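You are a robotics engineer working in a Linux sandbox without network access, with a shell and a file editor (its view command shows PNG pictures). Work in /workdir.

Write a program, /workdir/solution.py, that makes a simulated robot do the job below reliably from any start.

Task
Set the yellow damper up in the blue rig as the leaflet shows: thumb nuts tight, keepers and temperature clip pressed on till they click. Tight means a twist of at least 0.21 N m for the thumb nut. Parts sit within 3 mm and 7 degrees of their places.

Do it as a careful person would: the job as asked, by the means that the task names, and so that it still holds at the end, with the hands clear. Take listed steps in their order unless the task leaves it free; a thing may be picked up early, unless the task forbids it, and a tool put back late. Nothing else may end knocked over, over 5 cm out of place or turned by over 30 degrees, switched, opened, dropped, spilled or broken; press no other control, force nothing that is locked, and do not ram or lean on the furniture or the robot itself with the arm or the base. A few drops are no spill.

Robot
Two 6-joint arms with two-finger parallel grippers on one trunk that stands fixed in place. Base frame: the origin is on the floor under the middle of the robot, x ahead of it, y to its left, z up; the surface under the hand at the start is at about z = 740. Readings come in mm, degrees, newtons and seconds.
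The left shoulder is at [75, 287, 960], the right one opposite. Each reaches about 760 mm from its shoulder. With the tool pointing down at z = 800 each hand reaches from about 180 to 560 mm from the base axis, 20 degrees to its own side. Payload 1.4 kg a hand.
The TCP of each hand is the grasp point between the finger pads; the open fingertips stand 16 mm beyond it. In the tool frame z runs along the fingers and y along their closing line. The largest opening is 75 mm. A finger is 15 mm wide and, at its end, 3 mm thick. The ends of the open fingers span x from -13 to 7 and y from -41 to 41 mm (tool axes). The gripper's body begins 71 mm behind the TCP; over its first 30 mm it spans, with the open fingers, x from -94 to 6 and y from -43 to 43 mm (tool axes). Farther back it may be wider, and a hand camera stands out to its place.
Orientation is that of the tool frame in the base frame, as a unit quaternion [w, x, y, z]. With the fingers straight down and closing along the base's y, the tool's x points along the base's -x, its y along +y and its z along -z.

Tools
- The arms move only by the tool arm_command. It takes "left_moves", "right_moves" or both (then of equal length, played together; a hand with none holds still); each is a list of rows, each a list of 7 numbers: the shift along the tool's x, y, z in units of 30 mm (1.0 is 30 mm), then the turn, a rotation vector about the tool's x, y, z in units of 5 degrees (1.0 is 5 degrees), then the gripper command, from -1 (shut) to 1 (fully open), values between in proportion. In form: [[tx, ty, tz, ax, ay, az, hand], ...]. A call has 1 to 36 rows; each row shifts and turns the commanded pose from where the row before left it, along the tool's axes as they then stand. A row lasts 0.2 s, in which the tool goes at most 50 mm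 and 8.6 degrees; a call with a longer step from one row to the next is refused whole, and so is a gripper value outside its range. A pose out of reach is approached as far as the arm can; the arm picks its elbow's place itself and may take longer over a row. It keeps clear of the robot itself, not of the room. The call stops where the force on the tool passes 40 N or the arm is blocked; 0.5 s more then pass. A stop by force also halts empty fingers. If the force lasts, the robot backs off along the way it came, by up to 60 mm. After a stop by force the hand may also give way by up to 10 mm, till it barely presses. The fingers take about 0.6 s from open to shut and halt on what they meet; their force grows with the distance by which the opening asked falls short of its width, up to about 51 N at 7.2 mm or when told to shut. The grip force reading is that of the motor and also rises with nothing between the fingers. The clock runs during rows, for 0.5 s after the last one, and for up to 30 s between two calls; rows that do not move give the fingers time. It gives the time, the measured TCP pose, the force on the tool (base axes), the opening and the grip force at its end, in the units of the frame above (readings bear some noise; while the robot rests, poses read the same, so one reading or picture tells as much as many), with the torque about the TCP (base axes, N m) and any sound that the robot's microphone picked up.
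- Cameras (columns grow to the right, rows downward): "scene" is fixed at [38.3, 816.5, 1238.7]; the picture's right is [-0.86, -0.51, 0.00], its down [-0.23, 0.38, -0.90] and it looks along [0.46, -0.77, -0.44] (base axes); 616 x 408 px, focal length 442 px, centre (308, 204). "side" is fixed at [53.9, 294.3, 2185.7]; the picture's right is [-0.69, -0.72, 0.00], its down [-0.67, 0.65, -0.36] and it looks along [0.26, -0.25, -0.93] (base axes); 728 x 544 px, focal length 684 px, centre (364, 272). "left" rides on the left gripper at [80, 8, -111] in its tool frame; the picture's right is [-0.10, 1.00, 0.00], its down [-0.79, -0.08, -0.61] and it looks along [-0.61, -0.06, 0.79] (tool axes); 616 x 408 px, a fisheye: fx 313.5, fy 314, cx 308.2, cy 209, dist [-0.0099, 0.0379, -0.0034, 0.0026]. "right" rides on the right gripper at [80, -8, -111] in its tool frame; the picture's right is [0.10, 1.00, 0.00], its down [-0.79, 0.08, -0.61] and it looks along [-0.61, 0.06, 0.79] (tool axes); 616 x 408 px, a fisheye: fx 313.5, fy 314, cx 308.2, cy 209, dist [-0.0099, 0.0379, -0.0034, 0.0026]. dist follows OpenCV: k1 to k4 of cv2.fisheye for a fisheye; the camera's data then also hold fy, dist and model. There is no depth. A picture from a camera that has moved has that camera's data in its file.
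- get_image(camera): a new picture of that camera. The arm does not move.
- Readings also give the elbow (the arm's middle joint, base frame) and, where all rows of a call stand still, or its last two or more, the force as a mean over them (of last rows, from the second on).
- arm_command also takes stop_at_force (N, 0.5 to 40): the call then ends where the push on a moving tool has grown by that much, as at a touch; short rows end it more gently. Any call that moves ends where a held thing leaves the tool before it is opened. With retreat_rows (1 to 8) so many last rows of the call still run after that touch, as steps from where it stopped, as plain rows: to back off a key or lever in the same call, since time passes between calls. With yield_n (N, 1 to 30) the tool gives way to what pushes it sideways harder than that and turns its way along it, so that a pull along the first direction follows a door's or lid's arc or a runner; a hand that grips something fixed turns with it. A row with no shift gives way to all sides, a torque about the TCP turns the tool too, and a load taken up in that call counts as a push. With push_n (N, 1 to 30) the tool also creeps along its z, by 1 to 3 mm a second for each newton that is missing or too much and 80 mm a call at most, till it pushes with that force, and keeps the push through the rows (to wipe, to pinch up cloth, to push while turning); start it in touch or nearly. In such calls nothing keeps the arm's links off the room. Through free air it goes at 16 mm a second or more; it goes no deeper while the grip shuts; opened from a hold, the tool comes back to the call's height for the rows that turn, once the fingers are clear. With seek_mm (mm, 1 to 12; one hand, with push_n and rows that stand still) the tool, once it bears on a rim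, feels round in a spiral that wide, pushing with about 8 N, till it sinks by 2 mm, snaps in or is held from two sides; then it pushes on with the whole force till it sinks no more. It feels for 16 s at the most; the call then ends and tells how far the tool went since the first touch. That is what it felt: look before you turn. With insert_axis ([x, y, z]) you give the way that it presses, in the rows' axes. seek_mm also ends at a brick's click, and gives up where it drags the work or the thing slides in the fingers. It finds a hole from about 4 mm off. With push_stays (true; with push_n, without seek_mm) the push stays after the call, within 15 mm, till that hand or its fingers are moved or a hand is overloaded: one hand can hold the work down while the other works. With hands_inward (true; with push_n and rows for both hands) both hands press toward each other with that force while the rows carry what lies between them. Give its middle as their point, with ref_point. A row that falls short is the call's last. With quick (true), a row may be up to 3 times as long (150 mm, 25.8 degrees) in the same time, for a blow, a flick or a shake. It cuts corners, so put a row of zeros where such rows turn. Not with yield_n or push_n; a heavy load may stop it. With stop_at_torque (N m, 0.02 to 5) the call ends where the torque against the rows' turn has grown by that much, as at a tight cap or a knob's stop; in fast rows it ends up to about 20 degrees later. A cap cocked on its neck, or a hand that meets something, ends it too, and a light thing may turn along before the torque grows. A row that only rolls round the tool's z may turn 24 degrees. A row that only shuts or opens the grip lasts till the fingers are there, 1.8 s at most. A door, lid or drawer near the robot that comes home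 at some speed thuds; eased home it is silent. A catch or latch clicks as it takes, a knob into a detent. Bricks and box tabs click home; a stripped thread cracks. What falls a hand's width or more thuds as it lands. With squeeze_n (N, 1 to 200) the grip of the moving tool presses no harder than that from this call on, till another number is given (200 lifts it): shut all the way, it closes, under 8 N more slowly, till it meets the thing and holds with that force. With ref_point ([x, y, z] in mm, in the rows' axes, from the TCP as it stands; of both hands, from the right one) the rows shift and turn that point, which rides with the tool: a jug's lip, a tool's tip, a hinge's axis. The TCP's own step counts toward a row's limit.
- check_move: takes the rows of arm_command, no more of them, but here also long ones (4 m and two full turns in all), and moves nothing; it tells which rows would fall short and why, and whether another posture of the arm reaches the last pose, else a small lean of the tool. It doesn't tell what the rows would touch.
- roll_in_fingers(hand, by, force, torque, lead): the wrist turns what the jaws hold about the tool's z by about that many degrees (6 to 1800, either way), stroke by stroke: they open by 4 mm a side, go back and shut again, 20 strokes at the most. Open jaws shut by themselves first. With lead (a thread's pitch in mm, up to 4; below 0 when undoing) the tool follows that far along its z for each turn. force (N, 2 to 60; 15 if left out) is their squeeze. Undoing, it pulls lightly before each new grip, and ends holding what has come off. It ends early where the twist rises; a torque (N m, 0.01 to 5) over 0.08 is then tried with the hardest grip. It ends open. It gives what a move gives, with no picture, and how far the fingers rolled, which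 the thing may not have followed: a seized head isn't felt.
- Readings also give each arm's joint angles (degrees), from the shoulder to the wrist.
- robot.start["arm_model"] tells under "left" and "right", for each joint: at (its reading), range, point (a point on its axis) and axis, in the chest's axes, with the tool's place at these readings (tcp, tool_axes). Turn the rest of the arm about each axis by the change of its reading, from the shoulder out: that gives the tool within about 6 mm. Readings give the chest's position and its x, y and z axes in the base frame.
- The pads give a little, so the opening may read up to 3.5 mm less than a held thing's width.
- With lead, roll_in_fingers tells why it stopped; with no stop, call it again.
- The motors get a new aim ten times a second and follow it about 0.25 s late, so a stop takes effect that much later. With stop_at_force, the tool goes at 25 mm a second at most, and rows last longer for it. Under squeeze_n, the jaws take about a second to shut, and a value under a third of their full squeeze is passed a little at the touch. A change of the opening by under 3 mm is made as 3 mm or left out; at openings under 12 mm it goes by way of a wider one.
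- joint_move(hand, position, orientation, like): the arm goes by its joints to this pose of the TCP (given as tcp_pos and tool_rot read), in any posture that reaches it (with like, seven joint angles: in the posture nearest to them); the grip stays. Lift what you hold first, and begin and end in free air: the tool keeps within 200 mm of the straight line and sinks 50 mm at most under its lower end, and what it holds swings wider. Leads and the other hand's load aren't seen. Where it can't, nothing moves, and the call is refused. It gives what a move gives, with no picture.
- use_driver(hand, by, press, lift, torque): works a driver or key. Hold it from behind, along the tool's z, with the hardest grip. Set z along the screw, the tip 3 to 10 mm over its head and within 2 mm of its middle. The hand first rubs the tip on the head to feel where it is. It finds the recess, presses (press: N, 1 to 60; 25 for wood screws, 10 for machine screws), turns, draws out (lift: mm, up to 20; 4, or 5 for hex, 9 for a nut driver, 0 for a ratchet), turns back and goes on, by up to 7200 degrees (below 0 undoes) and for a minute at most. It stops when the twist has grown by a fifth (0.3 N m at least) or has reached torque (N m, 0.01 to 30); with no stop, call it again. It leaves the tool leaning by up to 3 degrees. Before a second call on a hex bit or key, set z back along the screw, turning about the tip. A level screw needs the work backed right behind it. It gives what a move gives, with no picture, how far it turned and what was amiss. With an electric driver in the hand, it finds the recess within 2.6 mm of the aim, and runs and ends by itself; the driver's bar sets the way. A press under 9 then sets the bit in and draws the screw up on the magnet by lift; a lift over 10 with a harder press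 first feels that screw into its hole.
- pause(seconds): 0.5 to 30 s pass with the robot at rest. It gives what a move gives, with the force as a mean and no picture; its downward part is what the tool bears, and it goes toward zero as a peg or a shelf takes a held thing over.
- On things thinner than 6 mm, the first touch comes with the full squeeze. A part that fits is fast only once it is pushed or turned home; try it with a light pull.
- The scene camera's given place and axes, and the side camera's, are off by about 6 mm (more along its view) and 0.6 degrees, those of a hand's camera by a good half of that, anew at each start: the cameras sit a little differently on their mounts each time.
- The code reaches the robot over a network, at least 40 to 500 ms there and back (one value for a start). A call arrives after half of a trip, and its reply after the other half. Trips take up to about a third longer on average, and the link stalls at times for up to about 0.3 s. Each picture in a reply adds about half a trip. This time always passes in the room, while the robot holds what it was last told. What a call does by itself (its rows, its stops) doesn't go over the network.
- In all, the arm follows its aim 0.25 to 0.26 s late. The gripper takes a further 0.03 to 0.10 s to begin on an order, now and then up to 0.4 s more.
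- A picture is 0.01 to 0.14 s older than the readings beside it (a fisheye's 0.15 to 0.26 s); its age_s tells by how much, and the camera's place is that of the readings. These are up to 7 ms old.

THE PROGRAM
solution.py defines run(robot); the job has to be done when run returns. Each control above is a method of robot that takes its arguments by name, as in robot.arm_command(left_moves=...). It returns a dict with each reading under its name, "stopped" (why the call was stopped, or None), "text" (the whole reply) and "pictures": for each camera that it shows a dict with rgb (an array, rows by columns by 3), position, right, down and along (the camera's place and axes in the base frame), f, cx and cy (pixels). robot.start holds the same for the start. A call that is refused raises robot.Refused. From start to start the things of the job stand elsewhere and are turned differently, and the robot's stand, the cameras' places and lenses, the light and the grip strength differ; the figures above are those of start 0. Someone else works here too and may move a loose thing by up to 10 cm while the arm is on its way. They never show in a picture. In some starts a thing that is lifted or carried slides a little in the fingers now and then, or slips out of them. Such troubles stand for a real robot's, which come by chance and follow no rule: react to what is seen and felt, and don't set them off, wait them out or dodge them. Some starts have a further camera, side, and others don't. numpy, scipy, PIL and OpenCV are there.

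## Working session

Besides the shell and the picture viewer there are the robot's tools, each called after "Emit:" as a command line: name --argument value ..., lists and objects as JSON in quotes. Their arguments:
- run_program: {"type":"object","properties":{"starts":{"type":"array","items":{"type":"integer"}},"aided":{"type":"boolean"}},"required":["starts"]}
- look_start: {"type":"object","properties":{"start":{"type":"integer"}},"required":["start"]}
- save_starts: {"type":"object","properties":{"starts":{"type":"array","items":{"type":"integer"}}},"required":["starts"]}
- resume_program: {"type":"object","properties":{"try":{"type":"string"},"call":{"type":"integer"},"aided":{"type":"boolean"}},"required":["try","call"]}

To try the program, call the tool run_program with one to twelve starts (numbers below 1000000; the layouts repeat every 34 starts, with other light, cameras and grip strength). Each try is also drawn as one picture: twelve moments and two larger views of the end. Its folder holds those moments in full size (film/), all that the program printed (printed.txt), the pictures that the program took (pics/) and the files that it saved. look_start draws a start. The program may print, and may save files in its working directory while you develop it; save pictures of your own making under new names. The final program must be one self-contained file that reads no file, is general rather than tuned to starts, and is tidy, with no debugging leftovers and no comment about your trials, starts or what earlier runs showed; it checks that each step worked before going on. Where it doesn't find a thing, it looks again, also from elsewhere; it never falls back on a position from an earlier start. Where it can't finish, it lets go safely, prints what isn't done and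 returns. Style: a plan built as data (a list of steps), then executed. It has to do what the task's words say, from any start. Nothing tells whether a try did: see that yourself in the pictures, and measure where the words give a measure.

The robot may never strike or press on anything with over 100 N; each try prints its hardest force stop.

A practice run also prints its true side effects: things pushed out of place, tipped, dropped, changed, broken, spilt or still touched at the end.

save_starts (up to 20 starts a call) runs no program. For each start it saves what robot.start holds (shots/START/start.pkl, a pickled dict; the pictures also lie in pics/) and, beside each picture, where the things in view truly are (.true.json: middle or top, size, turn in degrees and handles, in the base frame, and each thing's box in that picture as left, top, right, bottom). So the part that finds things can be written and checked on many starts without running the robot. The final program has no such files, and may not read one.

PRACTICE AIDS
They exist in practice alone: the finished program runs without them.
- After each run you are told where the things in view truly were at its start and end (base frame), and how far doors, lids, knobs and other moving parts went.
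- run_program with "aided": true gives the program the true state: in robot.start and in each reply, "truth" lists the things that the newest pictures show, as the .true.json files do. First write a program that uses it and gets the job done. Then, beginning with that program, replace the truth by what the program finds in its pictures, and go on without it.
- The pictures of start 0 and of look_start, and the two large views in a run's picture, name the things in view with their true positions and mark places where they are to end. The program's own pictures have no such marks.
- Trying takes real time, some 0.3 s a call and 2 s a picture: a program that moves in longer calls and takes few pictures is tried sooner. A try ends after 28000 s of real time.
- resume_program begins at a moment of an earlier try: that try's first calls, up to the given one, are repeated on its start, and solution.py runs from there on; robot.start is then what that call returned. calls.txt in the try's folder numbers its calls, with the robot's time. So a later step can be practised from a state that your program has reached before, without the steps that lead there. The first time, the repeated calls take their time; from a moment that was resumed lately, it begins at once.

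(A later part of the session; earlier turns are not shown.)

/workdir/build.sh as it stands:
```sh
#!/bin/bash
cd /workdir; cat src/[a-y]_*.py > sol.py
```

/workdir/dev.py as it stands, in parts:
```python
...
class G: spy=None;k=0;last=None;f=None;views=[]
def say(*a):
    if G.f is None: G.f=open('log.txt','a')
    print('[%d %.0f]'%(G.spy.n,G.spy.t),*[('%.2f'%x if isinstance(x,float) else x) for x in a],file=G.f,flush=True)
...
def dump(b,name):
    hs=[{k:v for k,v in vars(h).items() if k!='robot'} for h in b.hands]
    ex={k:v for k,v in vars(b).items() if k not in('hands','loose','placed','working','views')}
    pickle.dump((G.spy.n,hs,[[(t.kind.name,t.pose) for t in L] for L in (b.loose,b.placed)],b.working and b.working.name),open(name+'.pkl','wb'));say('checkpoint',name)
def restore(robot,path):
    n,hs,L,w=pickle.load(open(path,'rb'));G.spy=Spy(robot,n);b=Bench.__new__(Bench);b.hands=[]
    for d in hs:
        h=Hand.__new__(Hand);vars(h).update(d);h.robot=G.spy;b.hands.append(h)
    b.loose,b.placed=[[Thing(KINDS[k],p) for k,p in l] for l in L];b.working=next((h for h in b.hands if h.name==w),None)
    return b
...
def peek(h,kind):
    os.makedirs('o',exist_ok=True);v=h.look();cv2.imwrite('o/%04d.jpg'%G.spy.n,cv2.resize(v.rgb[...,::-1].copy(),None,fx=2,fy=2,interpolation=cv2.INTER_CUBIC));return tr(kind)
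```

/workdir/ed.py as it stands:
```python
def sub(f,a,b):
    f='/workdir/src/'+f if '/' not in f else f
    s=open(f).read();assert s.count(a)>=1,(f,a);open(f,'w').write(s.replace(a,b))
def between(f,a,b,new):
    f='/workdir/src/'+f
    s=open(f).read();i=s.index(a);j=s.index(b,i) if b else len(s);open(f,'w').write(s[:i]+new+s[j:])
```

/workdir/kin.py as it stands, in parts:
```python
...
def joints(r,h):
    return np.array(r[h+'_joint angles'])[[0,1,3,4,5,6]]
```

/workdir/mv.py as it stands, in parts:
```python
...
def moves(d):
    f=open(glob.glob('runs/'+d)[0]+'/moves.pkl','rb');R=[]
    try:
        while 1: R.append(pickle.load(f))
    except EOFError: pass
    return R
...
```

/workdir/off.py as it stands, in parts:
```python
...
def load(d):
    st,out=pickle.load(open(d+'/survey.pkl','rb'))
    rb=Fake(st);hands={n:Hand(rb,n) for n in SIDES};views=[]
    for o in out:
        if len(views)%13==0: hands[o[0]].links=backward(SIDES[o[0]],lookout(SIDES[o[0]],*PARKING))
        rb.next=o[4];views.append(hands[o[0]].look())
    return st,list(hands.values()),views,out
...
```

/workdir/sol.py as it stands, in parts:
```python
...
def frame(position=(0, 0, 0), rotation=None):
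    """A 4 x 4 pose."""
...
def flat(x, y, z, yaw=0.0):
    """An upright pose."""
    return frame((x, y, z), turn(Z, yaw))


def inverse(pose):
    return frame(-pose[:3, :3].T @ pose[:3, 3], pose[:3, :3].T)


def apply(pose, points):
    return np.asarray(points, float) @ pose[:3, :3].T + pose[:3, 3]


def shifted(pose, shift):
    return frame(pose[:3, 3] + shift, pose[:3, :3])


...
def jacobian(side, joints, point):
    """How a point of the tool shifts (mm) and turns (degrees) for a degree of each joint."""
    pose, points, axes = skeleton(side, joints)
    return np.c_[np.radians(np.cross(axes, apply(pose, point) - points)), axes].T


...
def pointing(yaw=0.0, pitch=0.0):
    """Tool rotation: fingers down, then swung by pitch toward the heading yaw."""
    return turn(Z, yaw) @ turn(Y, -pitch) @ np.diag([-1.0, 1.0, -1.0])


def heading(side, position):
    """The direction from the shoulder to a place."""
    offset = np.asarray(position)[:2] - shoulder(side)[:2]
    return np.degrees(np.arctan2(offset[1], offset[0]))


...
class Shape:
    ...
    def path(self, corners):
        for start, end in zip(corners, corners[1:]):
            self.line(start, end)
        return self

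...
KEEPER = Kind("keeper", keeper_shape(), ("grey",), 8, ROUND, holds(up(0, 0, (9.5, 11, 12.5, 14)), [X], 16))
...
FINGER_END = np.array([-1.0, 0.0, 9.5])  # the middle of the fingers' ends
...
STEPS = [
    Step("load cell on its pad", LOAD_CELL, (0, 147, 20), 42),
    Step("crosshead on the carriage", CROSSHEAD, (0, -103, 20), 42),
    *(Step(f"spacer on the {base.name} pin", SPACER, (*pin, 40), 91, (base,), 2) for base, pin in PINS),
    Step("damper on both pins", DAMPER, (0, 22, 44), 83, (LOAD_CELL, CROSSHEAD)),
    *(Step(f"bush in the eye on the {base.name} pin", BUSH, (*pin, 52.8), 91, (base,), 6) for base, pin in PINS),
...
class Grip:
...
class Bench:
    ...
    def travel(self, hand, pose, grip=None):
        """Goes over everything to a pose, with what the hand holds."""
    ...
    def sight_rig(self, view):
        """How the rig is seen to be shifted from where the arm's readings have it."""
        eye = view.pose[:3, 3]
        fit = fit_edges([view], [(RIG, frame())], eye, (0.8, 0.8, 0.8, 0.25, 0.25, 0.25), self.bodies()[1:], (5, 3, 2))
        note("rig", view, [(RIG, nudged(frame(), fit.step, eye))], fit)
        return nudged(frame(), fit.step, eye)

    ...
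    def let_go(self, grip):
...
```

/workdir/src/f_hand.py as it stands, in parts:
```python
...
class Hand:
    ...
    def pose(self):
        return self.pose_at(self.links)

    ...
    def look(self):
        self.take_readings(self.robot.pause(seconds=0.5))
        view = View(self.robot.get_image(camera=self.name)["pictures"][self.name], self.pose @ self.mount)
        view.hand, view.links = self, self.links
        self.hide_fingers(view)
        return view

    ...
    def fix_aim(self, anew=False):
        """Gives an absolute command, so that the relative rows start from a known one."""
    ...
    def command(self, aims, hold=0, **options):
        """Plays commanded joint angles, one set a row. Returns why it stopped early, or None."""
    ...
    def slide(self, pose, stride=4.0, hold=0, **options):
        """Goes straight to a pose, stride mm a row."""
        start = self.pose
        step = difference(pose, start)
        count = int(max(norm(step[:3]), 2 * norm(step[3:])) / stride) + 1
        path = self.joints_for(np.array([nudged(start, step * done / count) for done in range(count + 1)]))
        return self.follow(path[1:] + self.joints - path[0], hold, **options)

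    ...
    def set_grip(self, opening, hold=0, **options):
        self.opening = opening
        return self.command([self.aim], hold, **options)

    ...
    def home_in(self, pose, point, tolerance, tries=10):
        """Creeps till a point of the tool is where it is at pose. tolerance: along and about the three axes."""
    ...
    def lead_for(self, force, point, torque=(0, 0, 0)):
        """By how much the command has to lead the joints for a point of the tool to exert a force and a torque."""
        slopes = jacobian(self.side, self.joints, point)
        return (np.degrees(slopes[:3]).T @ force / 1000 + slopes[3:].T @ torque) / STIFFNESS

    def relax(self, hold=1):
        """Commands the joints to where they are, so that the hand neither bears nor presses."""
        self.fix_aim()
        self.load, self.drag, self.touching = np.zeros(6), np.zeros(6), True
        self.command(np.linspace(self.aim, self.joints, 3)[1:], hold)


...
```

Emit:
resume_program --try "033_start0" --call 953 --aided true

```text
start 0: the program ran to its end; ended at 1744 s after 42 calls; force stops 0; side effects: none; picture: runs/034_start0/film.png
truly, at the start (base frame, mm): load cell middle [594.0, 312.0, 775.0], turned -65.0 degrees; crosshead block middle [373.0, -368.0, 775.0], turned 142.0 degrees; test damper middle [298.0, -68.0, 758.0], turned -89.0 degrees; eye spacer middle [378.0, 448.0, 746.0], turned 140.0 degrees; eye bush middle [646.0, 138.0, 753.0], turned 30.0 degrees; eye washer middle [413.0, 335.0, 760.0], turned -57.0 degrees; load weight middle [560.0, -331.0, 747.0], turned 106.0 degrees; eye spacer middle [398.0, -213.0, 746.0], turned -94.0 degrees; eye bush middle [413.0, -89.0, 753.0], turned -24.0 degrees; eye washer middle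 [446.0, 285.0, 760.0], turned -57.0 degrees; load weight middle [468.0, -519.0, 747.0], turned 161.0 degrees; stroke sensor middle [350.0, -67.0, 748.0], turned -88.0 degrees; load saddle middle [723.0, -280.0, 762.0], turned 171.0 degrees; thumb nut middle [474.0, 434.0, 748.0], turned 126.0 degrees; sensor keeper middle [339.0, 119.0, 747.0], turned -66.0 degrees; thumb nut middle [629.0, -270.0, 748.0], turned 53.0 degrees
truly, at the end (base frame, mm): load cell middle [514.0, 156.0, 795.0], turned -92.0 degrees; crosshead block middle [514.0, -138.0, 795.0], turned -90.0 degrees; test damper middle [513.0, 0.0, 802.0], turned -90.0 degrees; eye washer middle [513.0, 125.0, 821.0], turned -176.0 degrees; load weight middle [560.0, -331.0, 747.0], turned 106.0 degrees; eye spacer middle [514.0, -125.0, 786.0], turned -92.0 degrees; eye bush middle [514.0, -125.0, 806.0], turned -33.0 degrees; eye washer middle [514.0, -126.0, 821.0], turned -155.0 degrees; load weight middle [468.0, -519.0, 747.0], turned 161.0 degrees; stroke sensor middle [449.0, -30.0, 778.0], turned -90.0 degrees; load saddle middle [723.0, -280.0, 762.0], turned 171.0 degrees; thumb nut middle [514.0, 125.0, 831.0], turned -163.0 degrees; sensor keeper middle [449.0, 70.0, 790.0], turned -21.0 degrees; thumb nut middle [514.0, -125.0, 831.0], turned 148.0 degrees; sensor keeper middle [449.0, -130.0, 790.0], turned -125.0 degrees; temperature clip middle [298.0, 368.0, 750.0], turned 149.0 degrees
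```

```bash
cd /workdir; cut -c1-330 runs/034_start0/log.txt
```

```text
[966 1708] pull 2 [ -65.75 -107.9    42.67] [ 0.  -0.6  0.2]
[967 1709] pull 4 [ -65.69 -108.04   42.68] [ 1.6  0.4 -0.4]
[968 1711] pull 6 [ -65.19 -107.82   44.57] [ 0.9 -0.3 -1.3]
[969 1712] pull 8 [ -64.69 -107.59   49.45] [ 0.2 -0.1 -1.2]
[975 1717] held step [ 0.9   0.93  1.12 -0.02 -0.01  0.  ] sup 0.73 n 37
[975 1717] rig step [ 0.77  0.33 -1.1   0.08 -0.02 -0.03] sup 0.72 n 497
[978 1720] held step [ 0.91  0.97  1.13  0.02 -0.04  0.  ] sup 0.74 n 37
[978 1720] rig step [ 0.36  0.22 -0.27  0.06 -0.04 -0.02] sup 0.74 n 491
[985 1731] dip [0.38 0.41 0.  ] [ 4.6   0.51 -0.07 -0.12] -> [ 0.08  0.3  -6.94] [-1.2  0.   5.2]
[986 1732] 10 None lead [-0.07  2.9   1.39 -1.22 -0.23 -0.1 ] F [-0.3  0.4  9.9] tip [ -65.33 -107.32   43.29] False None
[987 1734] 20 None lead [-0.07  5.74  2.82 -2.48 -0.41 -0.18] F [-0.7 -0.3 21. ] tip [ -65.58 -107.43   42.98] False None
[988 1735] 26 None lead [-0.11  7.45  3.4  -3.32 -0.53 -0.24] F [-0.5 -0.7 25.6] tip [ -67.38 -108.19   41.7 ] False None
[989 1737] 30 None lead [-0.05  8.43  3.62 -3.93 -0.6  -0.29] F [-0.8 -1.2 28.7] tip [ -69.01 -108.89   39.44] True snap
[989 1737] time_s: 1736.8
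left_tcp_pos: [174.9, 549.8, 960.6]
left_tool_rot: [-0.002, -0.537, 0.843, -0.005]
left_ft_force: [0.4, -0.9, -0.2]
left_mean force: [0.12, -0.05, 0.07]
left_wrist_torque: [-0.02, 0.0, -0.05]
left_grip_width: 25.8
left_finger_force: 0.1
left_joint angles: [-65.4, 10.9, 0.0, 97.2, 72.5, 89.6, -0.4]
left_elbow: [88.9, 363.1, 1219.0]
right_tcp_pos: [444.0, -141.8, 799.4]
right_tool_rot: [0.031, -0.358, 0.933, 0.032]
right_ft_force: [-0.8, -1.2, 28.7]
right_mean force: [-1.66, -1.49, 28.54]
right_wrist_torque: [0.11, -0.27, 0.03]
right_grip_width: 15.0
right_finger_force: 51.3
right_joint angles: [22.9, 46.1, 0.0, 81.1, 49.1, 86.4, -19.0]
right_elbow: [254.0, -217.9, 1143.2]
right joints allow a turn about the tool's z of: [140.0, -100.0]
chest position: [-0.3, 0.1, 959.9]
chest axes: [[1.0, 0.0, 0.0005], [0.0, 1.0, -0.0001], [-0.0005, 0.0001, 1.0]]
heard: snap
stops so far: 3 ['stopped', 'text', 'time_s', 'left_tcp_pos', 'left_tool_rot', 'left_ft_force', 'left_mean force', 'left_wrist_torque', 'left_grip_width', 'left_finger_force', 'left_joint angles', 'left_elbow', 'right_tcp_pos', 'right_tool_rot', 'right_ft_force', 'right_mean force', 'right_wrist_torque', 'right_grip_width', 'rig
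[995 1744] checkpoint c14
```

```bash
cd /workdir
python - <<'E'
import pickle,numpy as np
np.set_printoptions(suppress=True,precision=2,linewidth=200)
for d in ('032_start0','033_start0'):
    f=open(f'/workdir/runs/{d}/moves.pkl','rb')
    while True:
        try: m=pickle.load(f)
        except EOFError: break
        l=m['aims'][-1]-m['q0']
        if np.abs(l).max()>8.5 and len(m['aims'])==2 and m['touch']: print(m['n'],m['aims'][0]-m['q0'],l,m['aims'][-1]-m['q1'],m['F'],m['stop'] and m['stop'][:20])
E
python - <<'E'
import pickle,numpy as np,glob,cv2
import sys;sys.path.insert(0,'/workdir')
from lp import *
for d in sorted(glob.glob('/workdir/runs/020*')):
    pass
E
ls v | head -50; grep -l "rig" v/*.txt 2>/dev/null
```

```text
888 [-0.23  8.83  1.43  5.35 -0.12 -0.19] [-0.23  8.83  1.43  5.35 -0.12 -0.19] [-0.23  7.98  3.21  3.65 -0.12 -0.19] [-5.9  2.3 20.5] None
890 [ 0.02  9.68  3.25  5.8   0.7  -0.13] [ 0.02  9.68  3.25  5.8   0.7  -0.13] [-0.05  9.73  3.07  5.91  0.59 -0.23] [-5.1  0.2 22.8] None
891 [-0.13 12.61  3.71  6.78  0.38 -0.69] [-0.13 12.61  3.71  6.78  0.38 -0.69] [-0.17 11.71  5.65  6.13  0.39 -0.6 ] [ 4.  -2.4  4.7] stopped in row 3 (ri
904 [ 0.07  8.75  1.96 -3.85  0.57 -0.42] [ 0.07  8.75  1.96 -3.85  0.57 -0.42] [ 0.06  8.26  2.86 -4.76  0.48 -0.42] [-4.2  1.2 28.8] None
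907 [-0.1   9.47  2.7  -5.36  0.48 -0.31] [-0.1   9.47  2.7  -5.36  0.48 -0.31] [-0.09  8.52  3.64 -5.89  0.48 -0.31] [-4.8  2.1 30. ] None
909 [-0.22  9.57  3.47 -7.08  0.19 -0.23] [-0.22  9.57  3.47 -7.08  0.19 -0.23] [-0.16  9.45  3.97 -7.17  0.2  -0.23] [-5.6  1.  33.6] None
910 [-0.16 10.39  4.75 -7.34  0.17 -0.23] [-0.16 10.39  4.75 -7.34  0.17 -0.23] [-0.15 10.94  4.94 -7.27  0.27 -0.23] [0.9 0.8 5.2] stopped in row 4 (ri
949 [-0.16  8.82  3.84 -5.91 -0.21 -0.15] [-0.16  8.82  3.84 -5.91 -0.21 -0.15] [-0.07  8.5   3.54 -5.9  -0.2  -0.15] [-2.9 -0.9 29.3] None
950 [-0.04  9.28  3.71 -6.96 -0.3  -0.13] [-0.04  9.28  3.71 -6.96 -0.3  -0.13] [-0.04  9.13  3.72 -6.98 -0.3  -0.13] [-3.6 -1.8 31.6] None
951 [-0.    9.97  4.13 -7.63 -0.4  -0.1 ] [-0.    9.97  4.13 -7.63 -0.4  -0.1 ] [-0.02  9.98  3.92 -7.54 -0.4  -0.1 ] [-3.5 -2.2 34.4] None
F.pkl
G.pkl
G2.pkl
P.pkl
a.png
b.png
cal.pkl
found.pkl
masks.pkl
o0.png
o1.png
origins.pkl
parts.pkl
poses.pkl
s0.png
s1.png
```

```bash
cd /workdir; python - <<'E'
import pickle,numpy as np
np.set_printoptions(suppress=True,precision=0,linewidth=200)
O=pickle.load(open('/workdir/v/origins.pkl','rb'))
it=O.items() if isinstance(O,dict) else enumerate(O)
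for s,o in it:
    o=np.array(o)[:2]
    r=lambda p:min(np.hypot(*(o+p-(60,y))) for y in(300,-300))
    print(s,o,'keepers %.0f %.0f clip %.0f nuts %.0f %.0f'%(r((-66,92)),r((-66,-108)),r((0,87)),r((0,147)),r((0,-103))),end=' | ' if s%2==0 else '\n')
E
cat > solution.py <<'E'
import sys; sys.path.insert(0,'/workdir')
from ex import *
def run(robot):
    b=restore(robot,'/workdir/runs/033_start0/c14.pkl');h=b.hands[0];R=G.spy
    th=b.placed[-1];st=STEPS[13];th.pose=flat(-66,-108,42.5)
    P=frame((-66,-108,42.5+12),pointing(heading(1,apply(inverse(h.base),(-66,-108,0))),32))@frame(-FINGER_END)
    h.opening=26;b.travel(h,shifted(P,20*Z));v=h.look();P=b.sight_rig(v)@P;h.slide(P,hold=1);h.home_in(P,FINGER_END,(.8,.8,1,2,2,2));h.set_grip(0,1)
    g=Grip(h,th,inverse(h.pose)@th.pose,h.width);q=h.joints.copy();p=g.held[:3,3];say(q);peek(h,KEEPER)
    for F in (20,26,32,38,44,50):
        lead=h.lead_for(-F*Z,p);k=min(1,9/np.abs(lead).max())
        h.fix_aim()
        s=h.command([q+k*lead]*3+[q+lead]*3+[q+k*lead,q+lead/8],0)
        say(F,s,'lead',lead,'F',h.force,'tip',g.pose[:3,3],h.reply.get('heard'))
        if 'heard' in h.reply: break
    h.relax();peek(h,KEEPER);b.let_go(g);th.pose=flat(-66,-108,42);dump(b,'c14')
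E
python - <<'E'
from ed import *
sub('/workdir/src/f_hand.py','''        slopes = jacobian(self.side, self.joints, point)
        return (np.degrees(slopes[:3]).T @ force''','''        slopes = jacobian(self.side, self.joints + self.offsets, point)
        return (np.degrees(slopes[:3]).T @ force''')
E
./build.sh
```

```text
0 [516. -22.] keepers 452 425 clip 513 nuts 488 488 | 12 [615.  78.] keepers 506 559 clip 571 nuts 560 619 | 19 [515. 128.] keepers 397 479 clip 463 nuts 456 532
22 [515.  78.] keepers 410 474 clip 475 nuts 461 532 | 27 [466.  78.] keepers 364 434 clip 427 nuts 412 490
3 [465. 178.] keepers 340 410 clip 407 nuts 406 463
```

Emit:
resume_program --try "033_start0" --call 953 --aided true

```text
start 0: the program ran to its end; ended at 1741 s after 29 calls; force stops 0; side effects: none; picture: runs/035_start0/film.png
truly, at the start (base frame, mm): load cell middle [594.0, 312.0, 775.0], turned -65.0 degrees; crosshead block middle [373.0, -368.0, 775.0], turned 142.0 degrees; test damper middle [298.0, -68.0, 758.0], turned -89.0 degrees; eye spacer middle [378.0, 448.0, 746.0], turned 140.0 degrees; eye bush middle [646.0, 138.0, 753.0], turned 30.0 degrees; eye washer middle [413.0, 335.0, 760.0], turned -57.0 degrees; load weight middle [560.0, -331.0, 747.0], turned 106.0 degrees; eye spacer middle [398.0, -213.0, 746.0], turned -94.0 degrees; eye bush middle [413.0, -89.0, 753.0], turned -24.0 degrees; eye washer middle [446.0, 285.0, 760.0], turned -57.0 degrees; load weight middle [468.0, -519.0, 747.0], turned 161.0 degrees; stroke sensor middle [350.0, -67.0, 748.0], turned -88.0 degrees; load saddle middle [723.0, -280.0, 762.0], turned 171.0 degrees; thumb nut middle [474.0, 434.0, 748.0], turned 126.0 degrees; sensor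 keeper middle [339.0, 119.0, 747.0], turned -66.0 degrees; thumb nut middle [629.0, -270.0, 748.0], turned 53.0 degrees
truly, at the end (base frame, mm): load cell middle [514.0, 156.0, 795.0], turned -92.0 degrees; crosshead block middle [514.0, -138.0, 795.0], turned -90.0 degrees; test damper middle [513.0, 0.0, 802.0], turned -90.0 degrees; eye spacer middle [513.0, 125.0, 786.0], turned 80.0 degrees; eye bush middle [513.0, 125.0, 806.0], turned -2.0 degrees; eye washer middle [513.0, 125.0, 821.0], turned -176.0 degrees; load weight middle [560.0, -331.0, 747.0], turned 106.0 degrees; eye spacer middle [514.0, -125.0, 786.0], turned -92.0 degrees; eye bush middle [514.0, -125.0, 806.0], turned -33.0 degrees; eye washer middle [514.0, -126.0, 821.0], turned -155.0 degrees; load weight middle [468.0, -519.0, 747.0], turned 161.0 degrees; stroke sensor middle [449.0, -30.0, 778.0], turned -90.0 degrees; load saddle middle [723.0, -280.0, 762.0], turned 171.0 degrees; thumb nut middle [514.0, 125.0, 831.0], turned -163.0 degrees; sensor keeper middle [449.0, 70.0, 790.0], turned -21.0 degrees; thumb nut middle [514.0, -125.0, 831.0], turned 148.0 degrees
```

```bash
cd /workdir; cut -c1-330 runs/035_start0/log.txt
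```

```text
[960 1706] rig step [ 0.11 -0.49  0.56  0.19 -0.17 -0.01] sup 0.77 n 314
[968 1719] [46.93 57.83 62.03 28.62 87.69 -0.9 ]
[971 1724] 20 None lead [ 0.    8.06  4.86 11.12  0.25 -0.09] F [-2.2  2.6  3. ] tip [ -66.25 -107.72   42.03] None
[972 1727] 26 None lead [ 0.   10.47  6.31 14.44  0.29 -0.11] F [-3.4  3.4  3.1] tip [ -66.43 -107.51   41.5 ] None
[973 1730] 32 stopped in row 9 (left hand): the arm was blocked; the commanded pose is now the measured one lead [ 0.   12.89  7.76 17.76  0.4  -0.15] F [-0.1  1.9  5.3] tip [ -67.67 -106.14   39.59] None
[975 1733] 38 stopped in row 10 (left hand): the arm was blocked; the commanded pose is now the measured one lead [ 0.   15.26  9.18 20.89  0.41 -0.16] F [-0.6  1.2  3.4] tip [ -67.58 -106.23   39.12] snap
[982 1741] checkpoint c14
```

```bash
cd /workdir
cat ed.py; df -h /workdir | tail -1; du -sh runs; cat off.py d4.py; grep stroke runs/031_start0/log.txt | cut -c1-140 | head -60
```

```text
def sub(f,a,b):
    f='/workdir/src/'+f if '/' not in f else f
    s=open(f).read();assert s.count(a)>=1,(f,a);open(f,'w').write(s.replace(a,b))
def between(f,a,b,new):
    f='/workdir/src/'+f
    s=open(f).read();i=s.index(a);j=s.index(b,i) if b else len(s);open(f,'w').write(s[:i]+new+s[j:])
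/dev/vda        252G  2.4G   79G   3% /
743M	runs
from sol import *
import pickle,time,glob,json,sys
np.set_printoptions(suppress=True,precision=2,linewidth=200)
import sol
sol.note=lambda *a: print(*a[:3])
class Fake:
    def __init__(s,start): s.start=start
    def get_image(s,camera): return {'pictures':{camera:s.next}}
def load(d):
    st,out=pickle.load(open(d+'/survey.pkl','rb'))
    rb=Fake(st);hands={n:Hand(rb,n) for n in SIDES};views=[]
    for o in out:
        if len(views)%13==0: hands[o[0]].links=backward(SIDES[o[0]],lookout(SIDES[o[0]],*PARKING))
        rb.next=o[4];views.append(hands[o[0]].look())
    return st,list(hands.values()),views,out
def truth(s):
    T={}
    for f in glob.glob(f'shots/{s%34}/pics/*.true.json'):
        for t in json.load(open(f))['things']: T[(t['name'],tuple(t['centre']))]=t
    return list(T.values())
def draw(v,bodies,k=2,col=(0,255,0),others=(),im=None):
    if im is None: im=cv2.resize(v.rgb[...,::-1].copy(),None,fx=k,fy=k,interpolation=cv2.INTER_CUBIC)
    P,_=v.visible_edges(bodies,others)
    for u in v.project(P): cv2.circle(im,tuple(((u+.5)*k*16-8).astype(int)),10,col,-1,cv2.LINE_AA,4)
    return im
def grid(ims,cols,out='v/a.png'):
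    ims=list(ims)
    while len(ims)%cols: ims.append(ims[0]*0)
    cv2.imwrite(out,np.vstack([np.hstack(ims[i:i+cols]) for i in range(0,len(ims),cols)]))
KIND={'load cell':'load cell','crosshead block':'crosshead','test damper':'damper','eye spacer':'spacer','eye bush':'bush','eye washer':'washer','load weight':'weight','stroke sensor':'sensor','load saddle':'saddle','thumb nut':'nut','sensor keeper':'keeper'}
ORIGIN={'load cell':(0,-31,0),'crosshead':(0,12.5,0)}
def loadcal(d):
    import os
    st,hands,views,out=load(d);f=d+'/cal2.pkl'
    if not os.path.exists(f):
        calibrate(hands,views);pickle.dump([(h.base,h.offsets,h.sag,h.mount) for h in hands],open(f,'wb'))
    for h,c in zip(hands,pickle.load(open(f,'rb'))): h.base,h.offsets,h.sag,h.mount=c
    for v in views: v.pose=v.hand.pose_at(v.links)@v.hand.mount;v.hand.hide_fingers(v)
    return hands,views
def true_poses(s,origin):
    out=[]
    for t in truth(s):
        k=KIND[t['name']];c=t['centre']
        out.append((k,flat(c[0]-origin[0],c[1]-origin[1],t['foot_top_z'][0]-740,t['yaw']+90)@frame(ORIGIN.get(k,(0,0,0)))))
    return out
def origin_of(s,hands,views):
    import os
    O=pickle.load(open('v/origins.pkl','rb')) if os.path.exists('v/origins.pkl') else {}
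    if s%34 in O: return O[s%34]
    o=-np.mean([h.base[:2,3] for h in hands],0)
    o=-np.mean([apply(h.base,shoulder(h.side))[:2]-shoulder(h.side)[:2] for h in hands],0)
    S=Shape(1.5).cylinder((0,0),25,(0,14),'top foot sides').circle((0,0,14),5)
    S2=Shape(1.5).cylinder((0,0),15,(0,12),'top foot sides').circle((0,0,12),5)
    for it in range(2):
        e=[]
        for k,p in true_poses(s,o):
            if k in('weight','spacer'):
                vs=sorted([v for v in views if v.sees(p[None,:3,3])[0]],key=lambda v:norm(v.pose[:3,3]-p[:3,3]))[:4]
                f=fit_edges(vs,[(S if k=='weight' else S2,p)],p[:3,3],(8,8,0,0,0,0),reaches=(14,8,4,2));e.append(f.step[:2])
        o=o-np.median(e,0)
    print('origin',s,o,'scatter',np.array(e).ravel())
    O[s%34]=o;pickle.dump(O,open('v/origins.pkl','wb'));return o
def best_views(views,P,n=4):
    return sorted([v for v in views if v.sees(P).mean()>.8],key=lambda v:norm(v.pose[:3,3]-P.mean(0)))[:n]
from lp import *
NAME={'thumb nut':'nut'}
for d in sorted(sum([glob.glob('runs/'+p+'/raw.pkl') for p in sys.argv[1:]],[])):
    d=d.split('/')[1];hands,views,_=loadc(d);s=int(d.split('start')[1]);T=true_poses(s,(0,0))
    o=-origin(hands)
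    t=time.time();loose=find_things(views,TO_FIND,[]);E=[];bad=[]
    for th in loose:
        tr=[difference(th.pose,p) for k,p in T if k==NAME.get(th.kind.name,th.kind.name)]
        if tr:
            e=min(tr,key=lambda e:norm(e[:2]-o))
            if norm(e[:2]-o)<5 and abs(wrap(e[5],360/th.kind.symmetry))<8: E.append((th.kind.name,e[:2]))
            elif th.kind is not KEEPER: bad.append((th.kind.name,(e[:2]-o).round().tolist(),e[5].round()))
    o=np.median([e for _,e in E],0);miss=list(TO_FIND);[miss.remove(x.kind) for x in loose]
    sup=sorted([(round(settle(closest_views(views,x),x,[(RIG,frame())]+[y.body for y in loose if y is not x],(2,),1).support,2),x.kind.name) for x in loose])[:3]
    print(d,'%.0fs'%(time.time()-t),'rms',np.sqrt(np.mean([(e-o)**2 for _,e in E],0)),[(k,(e-o).round(1).tolist()) for k,e in E if norm(e-o)>1.5],'BAD',bad,'MISS',[k.name for k in miss],sup)
[459 748] stroke 120.00 None 165.00 [0.03 0.25 0.09] 0.00 [ 0.12 -1.13 -2.62]
[464 762] stroke 120.00 None 285.00 [-0.01  0.13  0.1 ] 0.01 [ 0.55 -1.07 -2.44]
[469 776] stroke 120.00 None 405.00 [-0.02  0.09  0.07] -0.02 [-0.04  0.01 -3.04]
[474 790] stroke 120.00 None 525.00 [-0.04  0.06  0.05] -0.04 [ 0.43 -0.11 -2.75]
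[479 805] stroke 120.00 None 645.00 [-0.05  0.23  0.07] -0.01 [ 0.14 -0.26 -2.81]
[484 818] stroke 120.00 None 765.00 [0.01 0.14 0.09] 0.02 [ 0.21 -0.3  -3.12]
[489 832] stroke 120.00 None 885.00 [-0.01  0.12  0.07] -0.01 [ 0.26 -0.54 -2.34]
[494 846] stroke 120.00 None 1005.00 [-0.05  0.16  0.06] -0.01 [ 0.08 -0.24 -2.73]
[499 860] stroke 120.00 None 1125.00 [0.04 0.15 0.06] -0.01 [ 0.25 -0.7  -2.85]
[504 870] stroke 120.00 stopped in row 5 (left hand): the torque grew by the amount asked; the commanded pose is now the measured one 1185.0
[510 880] stroke 12 None 1197.00 [ 0.   -0.19  0.08] 0.01 [ 0.94  0.07 -1.06]
[515 896] stroke 120.00 None 1317.00 [-0.02  0.07  0.07] 0.00 [ 0.37 -0.75 -2.64]
[520 912] stroke 120.00 None 1437.00 [0.04 0.11 0.08] 0.01 [ 0.42 -0.83 -3.12]
[525 928] stroke 120.00 None 1557.00 [0.09 0.12 0.08] 0.01 [ 0.44 -0.95 -3.25]
[530 942] stroke 120.00 None 1677.00 [-0.03  0.19  0.04] -0.03 [ 0.27 -0.86 -3.03]
[535 955] stroke 120.00 stopped in row 15 (left hand): the torque grew by the amount asked; the commanded pose is now the measured one 1737.
[541 963] stroke 12 None 1749.00 [ 0.12 -0.02  0.22] 0.15 [ 0.83 -0.2  -0.76]
[546 970] stroke 12 None 1761.00 [ 0.22 -0.02  0.29] 0.22 [-0.12  2.57 -3.42]
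[551 976] stroke 12 None 1773.00 [0.1  0.1  0.41] 0.34 [-0.24  2.1  -3.68]
[556 983] stroke 12 None 1785.00 [0.04 0.05 0.14] 0.07 [-0.41  3.31 -4.05]
[561 992] stroke 120.00 stopped in row 3 (left hand): the torque grew by the amount asked; the commanded pose is now the measured one 1845.0
[567 1003] stroke 12 None 1857.00 [ 0.05 -0.01  0.34] 0.27 [ 0.94 -1.35 -0.99]
[572 1010] stroke 12 None 1869.00 [0.16 0.   0.5 ] 0.43 [ 0.14  1.12 -2.74]
[609 1075] stroke 105.00 None 150.00 [-0.11  0.16  0.06] 0.00 [ 0.13  0.52 -2.38]
[614 1088] stroke 105.00 None 255.00 [-0.16  0.15  0.12] 0.06 [ 0.79  0.26 -3.12]
[619 1101] stroke 105.00 None 360.00 [-0.18  0.14  0.09] 0.00 [ 0.82 -0.1  -2.64]
[624 1114] stroke 105.00 None 465.00 [-0.19  0.15  0.11] 0.02 [ 1.17 -0.05 -1.72]
[629 1126] stroke 105.00 None 570.00 [-0.25  0.18  0.07] -0.03 [ 0.6   0.12 -1.46]
[634 1139] stroke 105.00 None 675.00 [-0.19  0.14  0.09] 0.00 [ 0.88  0.22 -1.76]
[639 1152] stroke 105.00 None 780.00 [-0.07  0.14  0.08] -0.01 [ 0.75 -0.09 -1.57]
[644 1165] stroke 105.00 None 885.00 [-0.11  0.17  0.12] 0.03 [ 0.06  0.7  -0.91]
[649 1178] stroke 105.00 None 990.00 [-0.06  0.13  0.05] -0.04 [ 0.97  0.07 -0.58]
[654 1191] stroke 105.00 None 1095.00 [-0.13  0.19  0.07] -0.02 [ 0.83  0.06 -1.1 ]
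[659 1204] stroke 105.00 None 1200.00 [-0.11 -0.03  0.1 ] 0.02 [-0.26  1.03 -1.07]
[664 1217] stroke 105.00 None 1305.00 [-0.17  0.21  0.08] -0.01 [ 1.1  -0.07 -0.36]
[669 1229] stroke 105.00 None 1410.00 [-0.2   0.17  0.08] -0.00 [ 1.58 -0.19  0.06]
[674 1242] stroke 105.00 None 1515.00 [-0.16  0.2   0.08] 0.00 [ 0.45  0.2  -1.09]
[679 1256] stroke 105.00 None 1620.00 [-0.2   0.22  0.08] 0.00 [ 0.13  0.5  -0.43]
[684 1269] stroke 105.00 None 1725.00 [-0.17  0.18  0.12] 0.04 [ 1.03  0.11 -0.51]
[689 1278] stroke 105.00 stopped in row 4 (right hand): the torque grew by the amount asked; the commanded pose is now the measured one 1777
[695 1288] stroke 12 None 1789.50 [0.14 0.07 0.25] 0.17 [ 0.39  1.18 -1.8 ]
[700 1294] stroke 12 None 1801.50 [ 0.07 -0.07  0.3 ] 0.22 [-0.81  2.08 -1.34]
[705 1301] stroke 12 None 1813.50 [0.04 0.25 0.34] 0.26 [-1.73  2.   -2.08]
[710 1308] stroke 12 None 1825.50 [0.   0.16 0.33] 0.25 [-0.71  1.58 -1.82]
[715 1315] stroke 12 None 1837.50 [0.02 0.16 0.26] 0.18 [-0.11  1.13 -1.62]
[720 1322] stroke 12 None 1849.50 [0.   0.16 0.27] 0.19 [-0.11  1.1  -1.55]
[725 1328] stroke 12 None 1861.50 [0.03 0.11 0.36] 0.28 [-0.61  1.52 -2.57]
[730 1335] stroke 12 None 1873.50 [0.03 0.05 0.31] 0.23 [ 0.59  0.8  -1.31]
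[735 1342] stroke 12 None 1885.50 [0.03 0.06 0.35] 0.27 [-1.07  1.45 -1.7 ]
[740 1349] stroke 12 None 1897.50 [0.11 0.1  0.54] 0.46 [-1.68  2.01 -2.31]
```

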